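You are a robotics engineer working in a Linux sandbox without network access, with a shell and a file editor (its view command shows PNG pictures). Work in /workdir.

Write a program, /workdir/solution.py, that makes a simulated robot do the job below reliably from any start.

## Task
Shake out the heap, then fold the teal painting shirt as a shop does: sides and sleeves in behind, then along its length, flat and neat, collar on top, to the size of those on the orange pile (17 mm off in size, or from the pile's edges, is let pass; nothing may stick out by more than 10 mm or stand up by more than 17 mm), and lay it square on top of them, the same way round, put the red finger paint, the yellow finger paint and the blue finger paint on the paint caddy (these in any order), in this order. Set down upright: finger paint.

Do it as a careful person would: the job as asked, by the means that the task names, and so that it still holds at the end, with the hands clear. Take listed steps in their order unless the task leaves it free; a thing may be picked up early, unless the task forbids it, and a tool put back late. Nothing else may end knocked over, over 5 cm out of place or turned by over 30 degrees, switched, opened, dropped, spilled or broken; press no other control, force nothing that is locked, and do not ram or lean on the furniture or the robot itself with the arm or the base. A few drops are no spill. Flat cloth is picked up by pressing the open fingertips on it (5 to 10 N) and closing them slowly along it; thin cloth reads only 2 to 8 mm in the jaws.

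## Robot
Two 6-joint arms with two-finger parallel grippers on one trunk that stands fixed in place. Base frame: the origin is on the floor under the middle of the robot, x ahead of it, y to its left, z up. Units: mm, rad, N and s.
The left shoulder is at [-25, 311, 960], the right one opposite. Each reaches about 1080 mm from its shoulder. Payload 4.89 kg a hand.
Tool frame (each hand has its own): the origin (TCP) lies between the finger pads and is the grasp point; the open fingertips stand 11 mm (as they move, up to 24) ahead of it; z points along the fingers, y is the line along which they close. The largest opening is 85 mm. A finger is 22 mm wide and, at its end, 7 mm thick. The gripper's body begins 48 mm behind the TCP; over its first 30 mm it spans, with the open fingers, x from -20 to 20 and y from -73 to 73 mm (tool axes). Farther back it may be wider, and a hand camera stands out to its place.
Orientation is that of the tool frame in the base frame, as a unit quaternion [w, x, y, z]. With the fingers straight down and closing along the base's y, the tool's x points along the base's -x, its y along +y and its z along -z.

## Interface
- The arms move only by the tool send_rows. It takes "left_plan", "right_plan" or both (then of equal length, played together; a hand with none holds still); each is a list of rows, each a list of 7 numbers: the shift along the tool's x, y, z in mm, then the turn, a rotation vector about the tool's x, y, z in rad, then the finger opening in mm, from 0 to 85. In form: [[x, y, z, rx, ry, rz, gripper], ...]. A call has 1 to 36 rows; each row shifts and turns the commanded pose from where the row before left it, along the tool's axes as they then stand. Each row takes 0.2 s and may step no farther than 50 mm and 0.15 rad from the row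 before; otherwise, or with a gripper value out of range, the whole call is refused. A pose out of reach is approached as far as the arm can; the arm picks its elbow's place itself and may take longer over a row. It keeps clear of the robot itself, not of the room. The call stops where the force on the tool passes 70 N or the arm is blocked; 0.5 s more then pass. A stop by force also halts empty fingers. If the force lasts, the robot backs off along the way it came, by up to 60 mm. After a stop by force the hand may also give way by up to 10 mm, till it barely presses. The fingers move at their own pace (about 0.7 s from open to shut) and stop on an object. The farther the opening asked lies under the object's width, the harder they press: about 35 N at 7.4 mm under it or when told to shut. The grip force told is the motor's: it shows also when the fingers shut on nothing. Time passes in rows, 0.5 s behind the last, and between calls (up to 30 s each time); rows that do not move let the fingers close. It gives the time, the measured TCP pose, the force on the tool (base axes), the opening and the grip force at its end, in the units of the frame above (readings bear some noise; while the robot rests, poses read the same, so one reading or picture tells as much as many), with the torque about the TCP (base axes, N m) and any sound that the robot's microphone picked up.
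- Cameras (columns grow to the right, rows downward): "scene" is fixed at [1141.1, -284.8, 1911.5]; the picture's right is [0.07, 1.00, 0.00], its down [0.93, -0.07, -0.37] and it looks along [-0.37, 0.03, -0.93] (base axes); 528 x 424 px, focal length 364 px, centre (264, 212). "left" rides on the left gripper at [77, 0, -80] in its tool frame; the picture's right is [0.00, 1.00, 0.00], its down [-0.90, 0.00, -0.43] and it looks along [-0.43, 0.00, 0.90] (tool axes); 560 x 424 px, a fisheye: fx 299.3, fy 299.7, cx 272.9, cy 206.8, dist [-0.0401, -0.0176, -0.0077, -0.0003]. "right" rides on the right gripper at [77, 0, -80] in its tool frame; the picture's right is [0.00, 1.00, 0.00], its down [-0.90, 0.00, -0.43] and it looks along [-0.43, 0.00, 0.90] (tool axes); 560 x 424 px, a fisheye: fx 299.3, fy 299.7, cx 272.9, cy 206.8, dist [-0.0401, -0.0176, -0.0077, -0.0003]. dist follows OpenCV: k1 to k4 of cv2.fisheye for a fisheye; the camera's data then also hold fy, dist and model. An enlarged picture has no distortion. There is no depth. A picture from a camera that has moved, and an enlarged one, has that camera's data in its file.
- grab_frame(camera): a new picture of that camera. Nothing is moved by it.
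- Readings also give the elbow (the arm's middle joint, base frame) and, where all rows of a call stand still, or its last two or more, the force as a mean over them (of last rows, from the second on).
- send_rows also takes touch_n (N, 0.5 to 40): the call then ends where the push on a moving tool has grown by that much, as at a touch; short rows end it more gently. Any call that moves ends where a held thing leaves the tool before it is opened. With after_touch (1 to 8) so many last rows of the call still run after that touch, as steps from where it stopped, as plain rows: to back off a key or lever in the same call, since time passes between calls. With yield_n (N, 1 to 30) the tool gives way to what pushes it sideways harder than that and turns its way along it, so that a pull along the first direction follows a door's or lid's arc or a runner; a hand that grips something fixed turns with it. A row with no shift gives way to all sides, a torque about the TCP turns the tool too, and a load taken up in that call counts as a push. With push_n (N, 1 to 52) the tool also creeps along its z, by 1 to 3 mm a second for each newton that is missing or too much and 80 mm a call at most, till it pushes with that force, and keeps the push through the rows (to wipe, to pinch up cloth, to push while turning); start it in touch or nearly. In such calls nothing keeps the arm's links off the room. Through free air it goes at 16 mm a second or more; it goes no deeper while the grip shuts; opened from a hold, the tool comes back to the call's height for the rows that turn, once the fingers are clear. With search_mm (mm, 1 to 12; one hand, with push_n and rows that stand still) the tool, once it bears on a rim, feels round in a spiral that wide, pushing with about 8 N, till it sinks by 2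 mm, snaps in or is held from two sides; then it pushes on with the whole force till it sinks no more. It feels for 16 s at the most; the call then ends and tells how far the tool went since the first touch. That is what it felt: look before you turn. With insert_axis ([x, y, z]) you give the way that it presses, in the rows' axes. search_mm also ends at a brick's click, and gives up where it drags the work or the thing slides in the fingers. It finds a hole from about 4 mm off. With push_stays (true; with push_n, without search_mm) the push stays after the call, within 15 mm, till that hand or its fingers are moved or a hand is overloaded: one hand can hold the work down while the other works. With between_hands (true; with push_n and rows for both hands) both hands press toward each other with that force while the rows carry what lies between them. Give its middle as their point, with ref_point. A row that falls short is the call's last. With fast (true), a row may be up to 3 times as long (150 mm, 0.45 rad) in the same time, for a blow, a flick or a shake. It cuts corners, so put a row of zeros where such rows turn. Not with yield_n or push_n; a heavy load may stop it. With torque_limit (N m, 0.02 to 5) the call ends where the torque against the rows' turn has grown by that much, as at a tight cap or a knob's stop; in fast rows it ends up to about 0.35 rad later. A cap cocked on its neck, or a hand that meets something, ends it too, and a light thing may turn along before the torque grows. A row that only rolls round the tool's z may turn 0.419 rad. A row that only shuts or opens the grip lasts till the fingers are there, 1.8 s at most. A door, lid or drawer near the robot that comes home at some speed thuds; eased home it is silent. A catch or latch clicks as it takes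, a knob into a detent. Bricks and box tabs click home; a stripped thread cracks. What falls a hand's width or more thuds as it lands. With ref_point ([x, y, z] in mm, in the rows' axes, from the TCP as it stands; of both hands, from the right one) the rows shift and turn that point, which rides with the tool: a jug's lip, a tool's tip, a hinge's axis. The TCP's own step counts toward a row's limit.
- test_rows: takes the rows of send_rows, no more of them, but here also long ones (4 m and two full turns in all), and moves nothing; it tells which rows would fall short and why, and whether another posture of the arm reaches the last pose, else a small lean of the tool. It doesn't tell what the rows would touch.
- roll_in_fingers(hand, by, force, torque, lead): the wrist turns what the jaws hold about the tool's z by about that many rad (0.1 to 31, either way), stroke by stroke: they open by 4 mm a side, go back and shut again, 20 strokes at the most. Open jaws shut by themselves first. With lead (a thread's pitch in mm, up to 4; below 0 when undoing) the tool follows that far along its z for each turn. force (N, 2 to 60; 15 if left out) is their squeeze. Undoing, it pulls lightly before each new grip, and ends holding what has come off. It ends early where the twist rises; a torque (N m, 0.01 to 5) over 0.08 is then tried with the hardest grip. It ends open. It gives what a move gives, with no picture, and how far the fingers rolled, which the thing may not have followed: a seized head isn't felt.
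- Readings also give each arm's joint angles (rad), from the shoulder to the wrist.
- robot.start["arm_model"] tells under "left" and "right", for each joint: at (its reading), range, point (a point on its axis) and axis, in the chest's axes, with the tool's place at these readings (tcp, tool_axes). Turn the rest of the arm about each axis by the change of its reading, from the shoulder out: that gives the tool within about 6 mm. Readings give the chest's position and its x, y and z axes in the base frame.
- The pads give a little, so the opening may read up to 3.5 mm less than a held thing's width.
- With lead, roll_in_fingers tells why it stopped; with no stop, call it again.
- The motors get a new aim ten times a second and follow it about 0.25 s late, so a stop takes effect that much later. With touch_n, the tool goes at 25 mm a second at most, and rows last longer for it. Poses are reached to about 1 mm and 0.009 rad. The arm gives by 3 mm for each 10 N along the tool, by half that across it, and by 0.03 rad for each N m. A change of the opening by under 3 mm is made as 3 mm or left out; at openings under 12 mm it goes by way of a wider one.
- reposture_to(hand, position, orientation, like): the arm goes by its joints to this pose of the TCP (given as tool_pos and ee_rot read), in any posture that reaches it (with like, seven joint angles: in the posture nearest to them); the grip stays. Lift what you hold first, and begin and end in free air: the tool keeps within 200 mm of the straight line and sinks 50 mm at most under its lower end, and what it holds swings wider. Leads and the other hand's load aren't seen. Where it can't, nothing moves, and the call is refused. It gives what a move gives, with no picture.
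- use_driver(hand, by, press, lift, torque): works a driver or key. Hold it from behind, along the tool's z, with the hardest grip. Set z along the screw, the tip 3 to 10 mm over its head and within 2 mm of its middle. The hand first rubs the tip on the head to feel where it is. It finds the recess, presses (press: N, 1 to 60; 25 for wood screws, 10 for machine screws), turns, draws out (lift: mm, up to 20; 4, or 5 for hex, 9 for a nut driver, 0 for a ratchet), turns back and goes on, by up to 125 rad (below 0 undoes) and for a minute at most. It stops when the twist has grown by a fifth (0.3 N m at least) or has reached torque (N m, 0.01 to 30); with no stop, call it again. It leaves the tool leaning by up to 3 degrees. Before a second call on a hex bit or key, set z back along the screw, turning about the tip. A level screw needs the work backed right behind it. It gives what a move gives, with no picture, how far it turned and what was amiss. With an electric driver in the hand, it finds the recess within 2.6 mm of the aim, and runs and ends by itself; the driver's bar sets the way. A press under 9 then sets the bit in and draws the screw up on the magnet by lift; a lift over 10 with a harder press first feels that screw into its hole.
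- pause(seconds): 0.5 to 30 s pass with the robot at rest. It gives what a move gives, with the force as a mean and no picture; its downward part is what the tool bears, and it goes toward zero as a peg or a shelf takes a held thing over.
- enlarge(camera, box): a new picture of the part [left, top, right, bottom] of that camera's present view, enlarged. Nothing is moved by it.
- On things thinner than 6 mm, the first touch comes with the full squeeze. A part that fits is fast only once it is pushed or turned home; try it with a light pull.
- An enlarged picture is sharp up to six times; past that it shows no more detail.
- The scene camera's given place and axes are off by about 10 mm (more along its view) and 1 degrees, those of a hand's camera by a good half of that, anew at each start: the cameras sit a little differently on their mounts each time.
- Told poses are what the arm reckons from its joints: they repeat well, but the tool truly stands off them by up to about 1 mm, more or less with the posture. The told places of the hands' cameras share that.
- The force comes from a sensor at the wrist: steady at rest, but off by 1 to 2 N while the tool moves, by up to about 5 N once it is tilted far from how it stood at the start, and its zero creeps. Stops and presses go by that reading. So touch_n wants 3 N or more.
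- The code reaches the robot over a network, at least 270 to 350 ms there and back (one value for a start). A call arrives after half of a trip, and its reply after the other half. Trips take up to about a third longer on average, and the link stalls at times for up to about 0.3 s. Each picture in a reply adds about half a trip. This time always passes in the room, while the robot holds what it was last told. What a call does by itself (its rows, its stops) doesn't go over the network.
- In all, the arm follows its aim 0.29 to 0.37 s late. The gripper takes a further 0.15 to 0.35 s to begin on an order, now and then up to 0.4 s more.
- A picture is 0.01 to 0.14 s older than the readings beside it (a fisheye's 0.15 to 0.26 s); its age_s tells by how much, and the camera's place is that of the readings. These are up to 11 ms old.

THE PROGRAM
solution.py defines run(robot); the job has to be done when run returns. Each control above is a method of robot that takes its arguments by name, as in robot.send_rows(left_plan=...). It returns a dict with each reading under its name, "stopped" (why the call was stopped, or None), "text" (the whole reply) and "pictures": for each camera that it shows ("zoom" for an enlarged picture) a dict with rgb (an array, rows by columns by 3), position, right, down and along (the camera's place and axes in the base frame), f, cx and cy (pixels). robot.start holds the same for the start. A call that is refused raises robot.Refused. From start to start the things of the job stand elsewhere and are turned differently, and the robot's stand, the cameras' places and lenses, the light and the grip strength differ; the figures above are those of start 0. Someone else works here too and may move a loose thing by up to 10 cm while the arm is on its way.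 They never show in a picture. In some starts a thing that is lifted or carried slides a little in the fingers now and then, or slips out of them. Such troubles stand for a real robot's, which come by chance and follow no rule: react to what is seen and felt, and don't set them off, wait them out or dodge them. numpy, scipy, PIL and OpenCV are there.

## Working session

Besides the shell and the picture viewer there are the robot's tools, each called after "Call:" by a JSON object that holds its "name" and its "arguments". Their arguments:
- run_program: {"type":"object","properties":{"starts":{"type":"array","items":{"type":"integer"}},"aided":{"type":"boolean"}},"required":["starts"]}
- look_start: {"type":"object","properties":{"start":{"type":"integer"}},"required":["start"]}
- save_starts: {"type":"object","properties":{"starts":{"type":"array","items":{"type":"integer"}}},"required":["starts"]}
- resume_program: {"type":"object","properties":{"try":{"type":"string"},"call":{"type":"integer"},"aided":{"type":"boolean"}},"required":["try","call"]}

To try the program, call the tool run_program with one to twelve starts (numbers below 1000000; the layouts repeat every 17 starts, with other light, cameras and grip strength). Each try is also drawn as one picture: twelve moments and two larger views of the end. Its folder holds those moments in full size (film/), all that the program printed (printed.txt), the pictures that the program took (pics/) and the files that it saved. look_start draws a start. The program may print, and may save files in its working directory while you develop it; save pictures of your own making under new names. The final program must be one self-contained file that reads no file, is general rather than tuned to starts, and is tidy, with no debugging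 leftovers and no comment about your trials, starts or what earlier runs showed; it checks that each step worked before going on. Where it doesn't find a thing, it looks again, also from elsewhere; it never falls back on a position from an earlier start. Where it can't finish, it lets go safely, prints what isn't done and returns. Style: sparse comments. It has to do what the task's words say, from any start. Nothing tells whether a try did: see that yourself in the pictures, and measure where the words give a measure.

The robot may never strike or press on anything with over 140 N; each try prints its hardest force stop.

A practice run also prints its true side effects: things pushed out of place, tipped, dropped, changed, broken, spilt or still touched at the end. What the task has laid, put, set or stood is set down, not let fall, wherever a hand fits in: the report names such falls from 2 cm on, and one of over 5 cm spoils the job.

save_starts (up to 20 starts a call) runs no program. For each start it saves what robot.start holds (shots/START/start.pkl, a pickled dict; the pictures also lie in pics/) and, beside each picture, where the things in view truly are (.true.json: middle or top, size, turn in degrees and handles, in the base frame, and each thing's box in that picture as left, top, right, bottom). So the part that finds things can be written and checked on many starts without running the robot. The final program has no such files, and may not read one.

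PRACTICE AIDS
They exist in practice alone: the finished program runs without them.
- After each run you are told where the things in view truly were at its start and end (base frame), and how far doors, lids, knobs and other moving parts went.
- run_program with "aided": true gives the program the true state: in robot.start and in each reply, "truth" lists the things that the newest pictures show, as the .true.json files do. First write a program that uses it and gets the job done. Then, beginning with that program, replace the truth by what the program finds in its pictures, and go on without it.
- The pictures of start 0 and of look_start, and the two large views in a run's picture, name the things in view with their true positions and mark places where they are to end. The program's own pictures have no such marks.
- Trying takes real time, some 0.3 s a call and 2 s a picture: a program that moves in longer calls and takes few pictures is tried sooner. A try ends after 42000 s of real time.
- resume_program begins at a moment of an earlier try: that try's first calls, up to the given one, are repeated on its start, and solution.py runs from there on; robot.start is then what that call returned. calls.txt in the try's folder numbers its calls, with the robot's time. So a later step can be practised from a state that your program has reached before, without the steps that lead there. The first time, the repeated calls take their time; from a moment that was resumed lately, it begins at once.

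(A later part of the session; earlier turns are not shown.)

```bash
cd /workdir && ls -la . src dev && wc -l src/*.py dev/*.py
```

```text
.:
total 80
drwxr-xr-x  8 agent agent  4096 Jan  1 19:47 .
drwxr-xr-x 22 root  root   4096 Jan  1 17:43 ..
drwxr-xr-x  2 agent agent  4096 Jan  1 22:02 dev
drwxr-xr-x  2 agent agent  4096 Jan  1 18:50 pics
drwxr-xr-x 37 agent agent  4096 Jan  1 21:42 runs
drwxr-xr-x 19 agent agent  4096 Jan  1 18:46 shots
-rw-r--r--  1 agent agent 44503 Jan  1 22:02 solution.py
drwxr-xr-x  2 agent agent  4096 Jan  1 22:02 src
drwxr-xr-x  3 agent agent  4096 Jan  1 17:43 start0

dev:
total 136
drwxr-xr-x 2 agent agent 4096 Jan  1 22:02 .
drwxr-xr-x 8 agent agent 4096 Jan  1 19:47 ..
-rw-r--r-- 1 agent agent 1033 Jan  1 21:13 arms.py
-rw-r--r-- 1 agent agent 2860 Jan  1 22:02 dbg.py
-rw-r--r-- 1 agent agent 2124 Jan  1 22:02 dry.py
-rw-r--r-- 1 agent agent  638 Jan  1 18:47 e1.py
-rw-r--r-- 1 agent agent 1456 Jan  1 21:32 e10.py
-rw-r--r-- 1 agent agent 1261 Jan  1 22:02 e11.py
-rw-r--r-- 1 agent agent  959 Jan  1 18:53 e2.py
-rw-r--r-- 1 agent agent 2315 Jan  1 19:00 e3.py
-rw-r--r-- 1 agent agent 1823 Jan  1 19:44 e4.py
-rw-r--r-- 1 agent agent 1473 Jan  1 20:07 e5.py
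-rw-r--r-- 1 agent agent 1297 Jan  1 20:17 e6.py
-rw-r--r-- 1 agent agent 4058 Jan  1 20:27 e7.py
-rw-r--r-- 1 agent agent  208 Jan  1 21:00 e8.py
-rw-r--r-- 1 agent agent  253 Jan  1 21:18 e9.py
-rw-r--r-- 1 agent agent  934 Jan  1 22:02 hook.py
-rw-r--r-- 1 agent agent  989 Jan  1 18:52 kin.py
-rw-r--r-- 1 agent agent 6353 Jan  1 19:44 lib0.py
-rwxr-xr-x 1 agent agent  135 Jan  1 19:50 mk.sh
-rw-r--r-- 1 agent agent  622 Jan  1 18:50 mont.py
-rw-r--r-- 1 agent agent 1861 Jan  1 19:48 mounts005.pkl
-rw-r--r-- 1 agent agent  672 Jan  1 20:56 pk.py
-rw-r--r-- 1 agent agent  574 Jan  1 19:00 starts.py
-rw-r--r-- 1 agent agent 1481 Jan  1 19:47 tcal.py
-rw-r--r-- 1 agent agent  939 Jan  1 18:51 top.py
-rw-r--r-- 1 agent agent 1142 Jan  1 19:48 tpile.py
-rw-r--r-- 1 agent agent 1832 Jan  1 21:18 x1.py
-rw-r--r-- 1 agent agent 2491 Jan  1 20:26 x2.py
-rw-r--r-- 1 agent agent 4415 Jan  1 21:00 x3.py
-rw-r--r-- 1 agent agent 6048 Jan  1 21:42 x4.py

src:
total 60
drwxr-xr-x 2 agent agent  4096 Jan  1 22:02 .
drwxr-xr-x 8 agent agent  4096 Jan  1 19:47 ..
-rw-r--r-- 1 agent agent  4194 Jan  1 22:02 a_geom.py
-rw-r--r-- 1 agent agent  7620 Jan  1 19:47 b_cam.py
-rw-r--r-- 1 agent agent  5625 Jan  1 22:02 c_rig.py
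-rw-r--r-- 1 agent agent  5182 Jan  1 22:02 d_find.py
-rw-r--r-- 1 agent agent  6305 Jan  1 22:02 e_hands.py
-rw-r--r-- 1 agent agent 11456 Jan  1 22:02 f_shirt.py
  131 src/a_geom.py
  172 src/b_cam.py
  126 src/c_rig.py
  133 src/d_find.py
  132 src/e_hands.py
  226 src/f_shirt.py
   16 dev/arms.py
   49 dev/dbg.py
   25 dev/dry.py
   14 dev/e1.py
   23 dev/e10.py
   19 dev/e11.py
   18 dev/e2.py
   40 dev/e3.py
   27 dev/e4.py
   20 dev/e5.py
   27 dev/e6.py
   60 dev/e7.py
    6 dev/e8.py
    6 dev/e9.py
   18 dev/hook.py
   18 dev/kin.py
  108 dev/lib0.py
   10 dev/mont.py
    9 dev/pk.py
    6 dev/starts.py
   27 dev/tcal.py
   18 dev/top.py
   22 dev/tpile.py
   30 dev/x1.py
   34 dev/x2.py
   60 dev/x3.py
   93 dev/x4.py
 1723 total
```

```bash
cd /workdir && cat src/a_geom.py src/b_cam.py
```

```text
import cv2
import numpy as np
from scipy import ndimage
from scipy.optimize import least_squares
from scipy.spatial.transform import Rotation
from scipy.stats import theilslopes

rad = np.radians
UP = np.array([0.0, 0.0, 1.0])
DOWN = np.diag([-1.0, 1.0, -1.0])
HANDS = ("left", "right")
SIDE = {"left": 1, "right": -1}


class Trouble(Exception):
    """A step did not work and cannot be made good."""


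# ---------------------------------------------------------------- geometry

def unit(v):
    v = np.asarray(v, float)
    return v / (np.linalg.norm(v) + 1e-12)


def turn(vector):
    return Rotation.from_rotvec(vector).as_matrix()


def turn_of(R):
    return Rotation.from_matrix(R).as_rotvec()


def rz(angle):
    return turn([0, 0, angle])


def heading(angle):
    return np.array([np.cos(angle), np.sin(angle), 0.0])


def azimuth(v):
    return np.arctan2(v[1], v[0])


def wrap(angle):
    return (angle + np.pi) % (2 * np.pi) - np.pi


def at(p, z):
    return np.array([p[0], p[1], z], float)


def ease(u):
    return u * u * (3 - 2 * u)


def blend(R0, R1, u):
    return R0 @ turn(u * turn_of(R0.T @ R1))


def aim(az, tilt=0.0, roll=0.0):
    """Fingers leaning from straight down toward az; with no roll they close across az."""
    return rz(az) @ turn([0, -tilt, 0]) @ DOWN @ rz(roll)


def frame(along, closing):
    z = unit(along)
    y = unit(closing - z * np.dot(closing, z))
    return np.column_stack([np.cross(y, z), y, z])


def outward(hand, p):
    """Azimuth of the arm's plane when its wrist is over p."""
    w = np.asarray(p[:2], float) - [60, 420 * SIDE[hand]]
    return azimuth(w) + SIDE[hand] * np.arcsin(min(1.0, 134 / np.linalg.norm(w)))


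def joints(hand, p, R):
    """Joint angles for a tool pose, and the reach in mm that is then left."""
    M = np.diag([1.0, SIDE[hand], 1.0])
    z, x = M @ R[:, 2], M @ R[:, 0]
    w = M @ np.asarray(p, float) - 242 * z - [60, 420, 960]
    q1 = -azimuth(w) - np.arcsin(min(1.0, 134 / np.hypot(w[0], w[1])))
    d, n = heading(-q1), heading(-q1 - np.pi / 2)
    q5 = np.arccos(np.clip(z @ n, -0.9999, 0.9999))
    u = z - np.cos(q5) * n
    phi = np.arctan2(-u @ d, -u[2])
    axis = np.cos(phi) * d - np.sin(phi) * UP
    w = w - 100 * axis
    length = np.hypot(w @ d, w[2])
    q3 = np.arccos(np.clip((length ** 2 - 425 ** 2 - 392 ** 2) / (2 * 425 * 392), -1, 1))
    q2 = np.arctan2(w @ d, w[2]) - np.arctan2(392 * np.sin(q3), 425 + 392 * np.cos(q3))
    q4 = (q2 + q3 - phi + 1.3) % (2 * np.pi) - 1.3
    q6 = np.arctan2(x @ np.cross(z, axis), -x @ axis)
    return np.array([q1, q2, 0.0, q3, q4, q5, q6]), 817 - length


def spare(hand, p, R):
    """How comfortably a pose is reached, in mm; below zero it is not."""
    q, left = joints(hand, p, R)
    return min(left, 300 * (3.02 - abs(q[6])), 300 * (np.sin(q[5]) - 0.25), 300 * (2.6 - q[3]))


def bones(hand, p, R):
    """Points along the upper arm, and along the rest of the arm."""
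    q, mirror = joints(hand, p, R)[0], np.array([1.0, SIDE[hand], 1.0])
    d, n, shoulder = heading(-q[0]), heading(-q[0] - np.pi / 2), np.array([60.0, 420, 960])
    elbow = shoulder + 425 * (np.sin(q[1]) * d + np.cos(q[1]) * UP)
    wrist = elbow + 392 * (np.sin(q[1] + q[3]) * d + np.cos(q[1] + q[3]) * UP)
    chain = [mirror * v for v in (elbow + 11 * n, wrist + 11 * n, wrist + 134 * n)] + [p - 242 * R[:, 2], p]
    return (mirror * np.linspace(shoulder + 138 * n, elbow + 138 * n, 12),
            np.concatenate([np.linspace(a, b, 10) for a, b in zip(chain, chain[1:])]))


def elbow_room(left, right):
    """How far the arms stay from stopping each other, in mm."""
    return min(np.linalg.norm(a[:, None] - b[None], axis=-1).min() - (135 if i and j else 175)
               for i, a in enumerate(bones("left", *left)) for j, b in enumerate(bones("right", *right)))


def touching(P, R, z):
    """The TCP that puts the lowest edge of nearly shut fingers on P, at height z."""
    return at(P, z) - R @ [-10.7 * np.clip(8 * R[2, 0], -1, 1), 0, 23.8]


def viewing(target, R, distance, ray=(-0.14, 0.0, 0.99)):
    """The TCP from which the hand's camera has the target along a ray."""
    return target - distance * (R @ ray) - R @ [77, 0, -80]


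# ---------------------------------------------------------------- pictures

class Picture:
    """A picture whose camera pose is read through the mount corrections found so far."""

    def __init__(self, data, camera, mounts):
        self.data, self.camera, self.mounts = data, camera, mounts
        self.rgb = np.ascontiguousarray(data["rgb"])
        self.fisheye = data.get("model") == "fisheye"
        self.focal = np.array([data["f"], data.get("fy", data["f"])])
        self.centre = np.array([data["cx"], data["cy"]]) - 0.5
        axes = np.column_stack([data["right"], data["down"], data["along"]])
        self.axes = Rotation.from_matrix(axes).as_matrix()

    def pose(self):
        fix = self.mounts[self.camera]
        return np.asarray(self.data["position"]) + self.axes @ fix[:3], self.axes @ turn(fix[3:])

    def _bend(self, t):
        return t * (1 + sum(k * t ** (2 * i + 2) for i, k in enumerate(self.data["dist"])))

    def pixels(self, points):
        origin, axes = self.pose()
        c = (np.asarray(points, float) - origin) @ axes
        if self.fisheye:
            r = np.hypot(c[..., 0], c[..., 1]) + 1e-9
            t = np.arctan2(r, c[..., 2])
            scale = np.where(t < 1.15, self._bend(t), 9.0) / r
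        else:
            scale = 1 / np.maximum(c[..., 2], 1e-3)
        return self.centre + self.focal * c[..., :2] * scale[..., None]

    def rays(self, pixels):
        v = (np.asarray(pixels, float) - self.centre) / self.focal
        if self.fisheye:
            r = np.linalg.norm(v, axis=-1) + 1e-9
            grid = np.linspace(0, 1.3, 400)
            v = v * (np.tan(np.interp(r, self._bend(grid), grid)) / r)[..., None]
        d = np.concatenate([v, np.ones_like(v[..., :1])], -1) @ self.pose()[1].T
        return d / np.linalg.norm(d, axis=-1, keepdims=True)

    def on_plane(self, pixels, z):
        origin, d = self.pose()[0], self.rays(pixels)
        return origin + d * ((z - origin[2]) / d[..., 2])[..., None]

    def sample(self, points, image=None):
        uv = self.pixels(points).astype(np.float32)
        return cv2.remap(self.rgb if image is None else image, uv[..., 0], uv[..., 1], cv2.INTER_LINEAR)


class Map:
    """A level grid: rows run along the base's x, columns along its y."""

    def __init__(self, centre, half, z, step=1.0):
        half = np.broadcast_to(half, 2)
        self.origin, self.z, self.step = np.asarray(centre[:2], float) - half, z, step
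        self.shape = tuple(int(2 * h / step) for h in half)
        self.points = self.place(np.moveaxis(np.indices(self.shape), 0, -1))

    def place(self, cells):
        xy = self.origin + np.asarray(cells, float) * self.step
        return np.concatenate([xy, np.full_like(xy[..., :1], self.z)], -1)

    def cell(self, points):
        return (np.asarray(points, float)[..., :2] - self.origin) / self.step

    def read(self, image, points):
        cells = np.moveaxis(self.cell(points), -1, 0)
        return ndimage.map_coordinates(image.astype(np.float32), cells, order=1, mode="nearest")


def hsv(rgb):
    h, s, v = np.moveaxis(cv2.cvtColor(rgb.astype(np.float32) / 255, cv2.COLOR_RGB2HSV), -1, 0)
    return h, s, v


def is_wood(rgb):
    h, s, v = hsv(rgb)
    return (h > 15) & (h < 58) & (s > 0.08) & (s < 0.66) & (v > 0.25)


def disc(radius):
    return cv2.getStructuringElement(cv2.MORPH_ELLIPSE, (2 * int(radius) + 1,) * 2)


def opened(mask, radius):
    return cv2.morphologyEx(mask.astype(np.uint8), cv2.MORPH_OPEN, disc(radius)) > 0


def closed(mask, radius):
    return cv2.morphologyEx(mask.astype(np.uint8), cv2.MORPH_CLOSE, disc(radius)) > 0


def blobs(mask, least=1):
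    """The connected parts of a mask, the largest first."""
    labels, count = ndimage.label(mask)
    sizes = np.bincount(labels.ravel(), minlength=count + 1)[1:]
    return [labels == i + 1 for i in np.argsort(-sizes) if sizes[i] >= least]


# ---------------------------------------------------------------- calibration on the table's grain

def grain(picture, grid):
    rgb = picture.sample(grid.points)
    origin = picture.pose()[0]
    steep = np.linalg.norm(grid.points - origin, axis=-1) < 1.75 * (origin[2] - grid.z)
    good = cv2.erode((is_wood(rgb) & steep).astype(np.uint8), disc(3))
    tone = np.log(rgb[..., 1:].astype(np.float32).sum(-1) + 20)

    def smooth(sigma):
        weight = good.astype(np.float32)
        return cv2.GaussianBlur(tone * weight, (0, 0), sigma) / (cv2.GaussianBlur(weight, (0, 0), sigma) + 1e-4)

    fine = (smooth(0.8) - smooth(3.0)) * good
    # The grain runs mostly one way; weighting the changes along it pins down both directions.
    return fine + 2.5 * cv2.Sobel(cv2.GaussianBlur(fine, (0, 0), 1.0), -1, 1, 0, ksize=1) * good, good


def match_grain(a, b, grid, reach, half=20):
    """Places in a, where they show in b, and how sharply that is known."""
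    (ta, ga), (tb, gb) = a, b
    found, pad = [], half + reach
    both = cv2.blur((ga & gb).astype(np.float32), (2 * half, 2 * half))
    for i in range(pad, grid.shape[0] - pad, half + 4):
        for j in range(pad, grid.shape[1] - pad, half + 4):
            if both[i, j] < 0.85:
                continue
            score = cv2.matchTemplate(tb[i - pad:i + pad, j - pad:j + pad],
                                      ta[i - half:i + half, j - half:j + half], cv2.TM_CCOEFF_NORMED)
            r, c = np.unravel_index(np.argmax(score), score.shape)
            if score[r, c] < 0.6 or not (0 < r < 2 * reach and 0 < c < 2 * reach):
                continue
            s = score[r - 1:r + 2, c - 1:c + 2].astype(float)
            cross = (s[0, 2] + s[2, 0] - s[0, 0] - s[2, 2]) / 4
            curve = np.array([[2 * s[1, 1] - s[0, 1] - s[2, 1], cross], [cross, 2 * s[1, 1] - s[1, 0] - s[1, 2]]])
            if np.linalg.eigvalsh(curve)[0] < 0.01:
                continue
            shift = np.linalg.solve(curve, [(s[2, 1] - s[0, 1]) / 2, (s[1, 2] - s[1, 0]) / 2])
            found.append((grid.place([i, j]), grid.place([i + r - reach, j + c - reach] + shift),
                          np.linalg.cholesky(curve / 0.15).T))
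    return found


def calibrate(pictures, mounts, grid):
    """Corrects the mounts so that all pictures agree on the table top; gives the matches per camera."""
    names = list(mounts)
    prior = np.concatenate([[9, 9, 14, .014, .014, .014] if n == "scene" else [4, 4, 5, .008, .008, .008]
                            for n in names])
    for reach, loose in ((22, 3.0), (8, 1.0), (3, 0.6)):
        grains = [grain(p, grid) for p in pictures]
        pairs = []
        for i, a in enumerate(pictures):
            for j, b in enumerate(pictures[:i]):
                if a.camera == b.camera == "scene":
                    continue
                found = match_grain(grains[i], grains[j], grid, reach)
                if len(found) >= 3:
                    pa, pb, weight = map(np.array, zip(*found))
                    pairs.append((a, a.pixels(pa), b, b.pixels(pb), weight))

        def residuals(x):
            mounts.update(zip(names, (x * prior).reshape(-1, 6)))
            gaps = [np.einsum("nij,nj->ni", w, (a.on_plane(ua, grid.z) - b.on_plane(ub, grid.z))[:, :2]).ravel()
                    for a, ua, b, ub, w in pairs]
            return np.concatenate(gaps + [0.4 * loose * x])

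        start = np.concatenate([mounts[n] for n in names]) / prior
        fit = least_squares(residuals, start, loss="cauchy" if reach < 20 else "soft_l1", f_scale=loose, max_nfev=30)
        residuals(fit.x)
    return {n: sum(len(ua) for a, ua, b, _, _ in pairs if n in (a.camera, b.camera)) for n in names}
```

```bash
cd /workdir && cat src/c_rig.py src/d_find.py
```

```text
# ---------------------------------------------------------------- motion

class Path:
    """The rows of one hand, as poses in the base frame."""

    def __init__(self, hand, p, R, grip):
        self.hand, self.start, self.p, self.R, self.grip, self.rows = hand, p, p, R, grip, []

    def add(self, p, R, grip=None):
        self.p, self.R = np.asarray(p, float), R
        self.grip = self.grip if grip is None else float(grip)
        self.rows.append((self.p, self.R, self.grip))
        return self

    def to(self, p=None, R=None, grip=None, step=45.0, rows=1, smooth=False):
        p0, R0 = self.p, self.R
        p, R = p0 if p is None else np.asarray(p, float), R0 if R is None else R
        if step:
            need = max(np.linalg.norm(p - p0) / step, np.linalg.norm(turn_of(R0.T @ R)) / 0.14)
            rows = max(rows, int(np.ceil(need * (1.5 if smooth else 1.0))))
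        for u in np.arange(1, rows + 1) / rows:
            u = ease(u) if smooth else u
            self.add(p0 + (p - p0) * u, blend(R0, R, u), grip)
        return self

    def by(self, shift, **options):
        return self.to(self.p + shift, **options)

    def wait(self, rows):
        for _ in range(rows):
            self.add(self.p, self.R)
        return self

    def jaws(self, grip, rows=3, shift=(0, 0, 0.2)):
        """Works the fingers evenly; the small shift keeps the rows at their usual pace."""
        p0, g0 = self.p, self.grip
        for u in np.arange(1, rows + 1) / rows:
            self.add(p0 + u * np.asarray(shift), self.R, g0 + (grip - g0) * u)
        return self


def calmed(path, rows):
    """The path averaged over the rows of one swing, which leaves hanging cloth still."""
    places = np.array([path.start] * (rows - 1) + [row[0] for row in path.rows] + [path.p] * (rows - 1))
    path.wait(rows - 1)
    path.rows = [(places[i:i + rows].mean(0), R, grip) for i, (_, R, grip) in enumerate(path.rows)]
    return path


class Rig:
    """The robot, with the poses that it was last told and the cameras' corrections."""

    def __init__(self, robot):
        self.robot, self.reading = robot, robot.start
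        self.mounts = {name: np.zeros(6) for name in ("scene",) + HANDS}
        self.told = {hand: self.measured(hand) for hand in HANDS}
        self.grip = {hand: min(85.0, self.opening(hand)) for hand in HANDS}

    def measured(self, hand):
        w, x, y, z = self.reading[hand + "_ee_rot"]
        return np.array(self.reading[hand + "_tool_pos"], float), Rotation.from_quat([x, y, z, w]).as_matrix()

    def opening(self, hand):
        return self.reading[hand + "_opening"]

    def force(self, hand):
        return np.array(self.reading[hand + "_force"], float)

    def call(self, name, **arguments):
        reply = getattr(self.robot, name)(**arguments)
        if "left_tool_pos" in reply:
            self.reading = reply
        return reply

    def path(self, hand):
        return Path(hand, *self.told[hand], self.grip[hand])

    def play(self, *paths, **options):
        """Runs the paths together; tells whether they ran to their end."""
        count = max(len(path.rows) for path in paths)
        limit = 3 if options.get("fast") else 1
        wanted, paths = paths, [self.path(path.hand) for path in paths]
        for rows in zip(*(path.wait(count - len(path.rows)).rows for path in wanted)):
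            parts = max(max(np.linalg.norm(p - path.p) / 49, np.linalg.norm(turn_of(path.R.T @ R)) / 0.147)
                        for path, (p, R, _) in zip(paths, rows))
            for path, row in zip(paths, rows):
                path.to(*row, rows=max(1, int(np.ceil(parts / limit))), step=None)
        for first in range(0, len(paths[0].rows), 36):
            plans = {}
            for path in paths:
                p, R = self.told[path.hand]
                plans[path.hand + "_plan"] = plan = []
                for q, S, grip in path.rows[first:first + 36]:
                    plan.append([float(v) for v in (*(R.T @ (q - p)), *turn_of(R.T @ S), grip)])
                    p, R = q, S
            stopped = self.call("send_rows", **plans, **options)["stopped"]
            whole = not stopped
            for path in paths:
                p, R, self.grip[path.hand] = path.rows[first:first + 36][-1]
                now = self.measured(path.hand)
                arrived = np.linalg.norm(now[0] - p) < 12 and np.linalg.norm(turn_of(now[1].T @ R)) < 0.06
                self.told[path.hand] = (p, R) if arrived and not stopped and "push_n" not in options else now
                whole = whole and (arrived or "push_n" in options)
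            if not whole:
                return False
        return True

    def swing_to(self, hand, p, R):
        """A move by the joints, for large turns in free air."""
        x, y, z, w = Rotation.from_matrix(R).as_quat()
        self.call("reposture_to", hand=hand, position=[float(v) for v in p], orientation=[w, x, y, z],
                  like=[float(q) for q in joints(hand, p, R)[0]])
        self.told[hand] = self.measured(hand)

    def picture(self, camera):
        return Picture(self.call("grab_frame", camera=camera)["pictures"][camera], camera, self.mounts)

    def close_up(self, overview, points):
        """An enlarged scene picture that takes in the points."""
        uv = overview.pixels(points)
        size = overview.rgb.shape[1::-1]
        low, high = np.clip(uv.min(0), 0, size), np.clip(uv.max(0), 0, size)
        reply = self.call("enlarge", camera="scene", box=[int(v) for v in (*low, *high)])
        return Picture(reply["pictures"]["zoom"], "scene", self.mounts)


# ---------------------------------------------------------------- finding things

TABLE = 740.0
PILE_TOP = TABLE + 34
PRINT_DOTS = {175: (-82, -28), 335: (-90, 12), 0: (-66, 39), 48: (-38, 30), 125: (-28, 0), 222: (-39, -31)}


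def hue_gap(h, hue):
    return np.abs((h - hue + 180) % 360 - 180)


def middle(mask):
    return np.argwhere(mask).mean(0)


def hull(mask):
    filled = np.zeros(mask.shape, np.uint8)
    cv2.fillConvexPoly(filled, cv2.convexHull(np.argwhere(mask)[:, ::-1].astype(np.int32)), 1)
    return filled > 0


def is_teal(rgb):
    h, s, v = hsv(rgb)
    return (hue_gap(h, 174) < 26) & (s > 0.3) & (v > 0.05)


def is_orange(rgb):
    h, s, v = hsv(rgb)
    return (hue_gap(h, 22) < 16) & (s > 0.62) & (v > 0.15)


def is_pale(rgb):
    _, s, v = hsv(rgb)
    return (s < 0.25) & (v > 0.45)


def shirt_mask(picture, grid):
    """The teal shirt with its print, or None."""
    rgb = picture.sample(grid.points)
    parts = blobs(opened(is_teal(rgb), 2 / grid.step), 3000 / grid.step ** 2)
    if not parts:
        return None
    inner = hull(parts[0]) & ~is_wood(rgb) & ~is_orange(rgb) | hull(parts[0]) & is_pale(rgb)
    return ndimage.binary_fill_holes(blobs(parts[0] | opened(inner & (hsv(rgb)[2] > 0.5), 5 / grid.step))[0])


def find_edge(picture, y):
    """The x of the table's near edge, over the stretch of y given."""
    grid = Map([640, np.mean(y)], [160, np.ptp(y) / 2], TABLE, 1.0)
    rgb = np.median(picture.sample(grid.points).astype(float), axis=1)
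    tone = ndimage.gaussian_filter1d(rgb[:, 0] + rgb[:, 1] - rgb[:, 2], 2.5, order=1)
    return grid.origin[0] + np.argmax(tone[5:-5]) + 5


def find_orange(picture):
    grid = Map([880, 0], [260, 560], PILE_TOP - 8, 3.0)
    rgb = picture.sample(grid.points)
    for part in blobs(opened(is_orange(rgb), 2), 1500):
        if (hull(part) & is_pale(rgb)).sum() > 200:
            return grid.place(np.argwhere(hull(part)))
    return None


def find_print(picture, near, z):
    """The middle and heading of the folded shirt whose print lies near a place, or None."""
    grid = Map(near, 170, z, 1.0)
    rgb = picture.sample(grid.points)
    for part in blobs(opened(is_pale(rgb), 2), 3000):
        oval = hull(part)
        white = np.median(rgb[part], axis=0)
        h, s, _ = hsv(np.clip(rgb * (220 / white), 0, 255))
        seen, model = [], []
        for dot in blobs(opened(oval & (s > 0.3), 4), 150):
            tone = np.degrees(np.angle(np.exp(1j * rad(h[dot])).mean()))
            hue = min(PRINT_DOTS, key=lambda k: hue_gap(tone, k))
            if dot.sum() < 800 and hue_gap(tone, hue) < 20:
                seen.append(complex(*grid.place(middle(dot))[:2]))
                model.append(complex(*PRINT_DOTS[hue]))
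        if len(seen) >= 4:
            seen, model = np.array(seen), np.array(model)
            angle = np.angle(np.sum((seen - seen.mean()) * np.conj(model - model.mean())))
            shifts = seen - model * np.exp(1j * angle)
            if np.abs(shifts - shifts.mean()).max() < 9:
                return np.array([shifts.mean().real, shifts.mean().imag, z]), angle
    return None


def outline(mask, grid):
    line = max(cv2.findContours(mask.astype(np.uint8), cv2.RETR_EXTERNAL, cv2.CHAIN_APPROX_NONE)[0], key=len)
    return grid.place(line[:, 0, ::-1])


def footprint(pictures, grid):
    """Where all pictures show the shirt; what is raised off the table drops out."""
    mask, seen = np.ones(grid.shape, bool), np.zeros(grid.shape, bool)
    for picture in pictures:
        rgb = picture.sample(grid.points)
        teal = closed(is_teal(rgb), 3)
        mask &= teal | (rgb.max(-1) < 25)
        seen |= teal
    parts = blobs(opened(mask & seen, 2), 3000)
    return ndimage.binary_fill_holes(parts[0]) if parts else None


def hanging_hull(pictures, hook, top, bottom):
    """The points below a hook that show as shirt in all pictures, by height from the lowest."""
    across = np.arange(-135.0, 136, 3)
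    points = np.stack(np.meshgrid(np.arange(bottom, top, 3.0), across, across, indexing="ij"), -1)[..., [1, 2, 0]] + hook
    solid = np.ones(points.shape[:3], bool)
    for picture in pictures:
        teal = closed(opened(is_teal(picture.rgb), 1), 2).astype(np.uint8)
        solid &= picture.sample(points.reshape(len(points), -1, 3), teal).reshape(solid.shape) > 0
    parts = blobs(solid, 300)
    return points[parts[0]] if parts else None


def side_line(mask, grid, first, last, high):
    """The straight line y = a x + b along a side of the mask, between two x."""
    rows = np.arange(*(int(grid.cell([x, 0])[0]) for x in (first, last)))
    rows = rows[mask[rows].any(1)]
    columns = mask.shape[1] - 1 - mask[rows, ::-1].argmax(1) if high else mask[rows].argmax(1)
    x, y, _ = grid.place(np.column_stack([rows, columns])).T
    slope = theilslopes(y[::3], x[::3])[0]
    return slope, np.median(y - slope * x)


def crossing(mask, grid, p, u):
    """Where the line through p along u enters and leaves the mask, or None."""
    line = p + np.arange(-450.0, 450)[:, None] * u
    inside = np.flatnonzero(grid.read(mask, line) > 0.5)
    return (line[inside[0]], line[inside[-1]]) if len(inside) else None
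```

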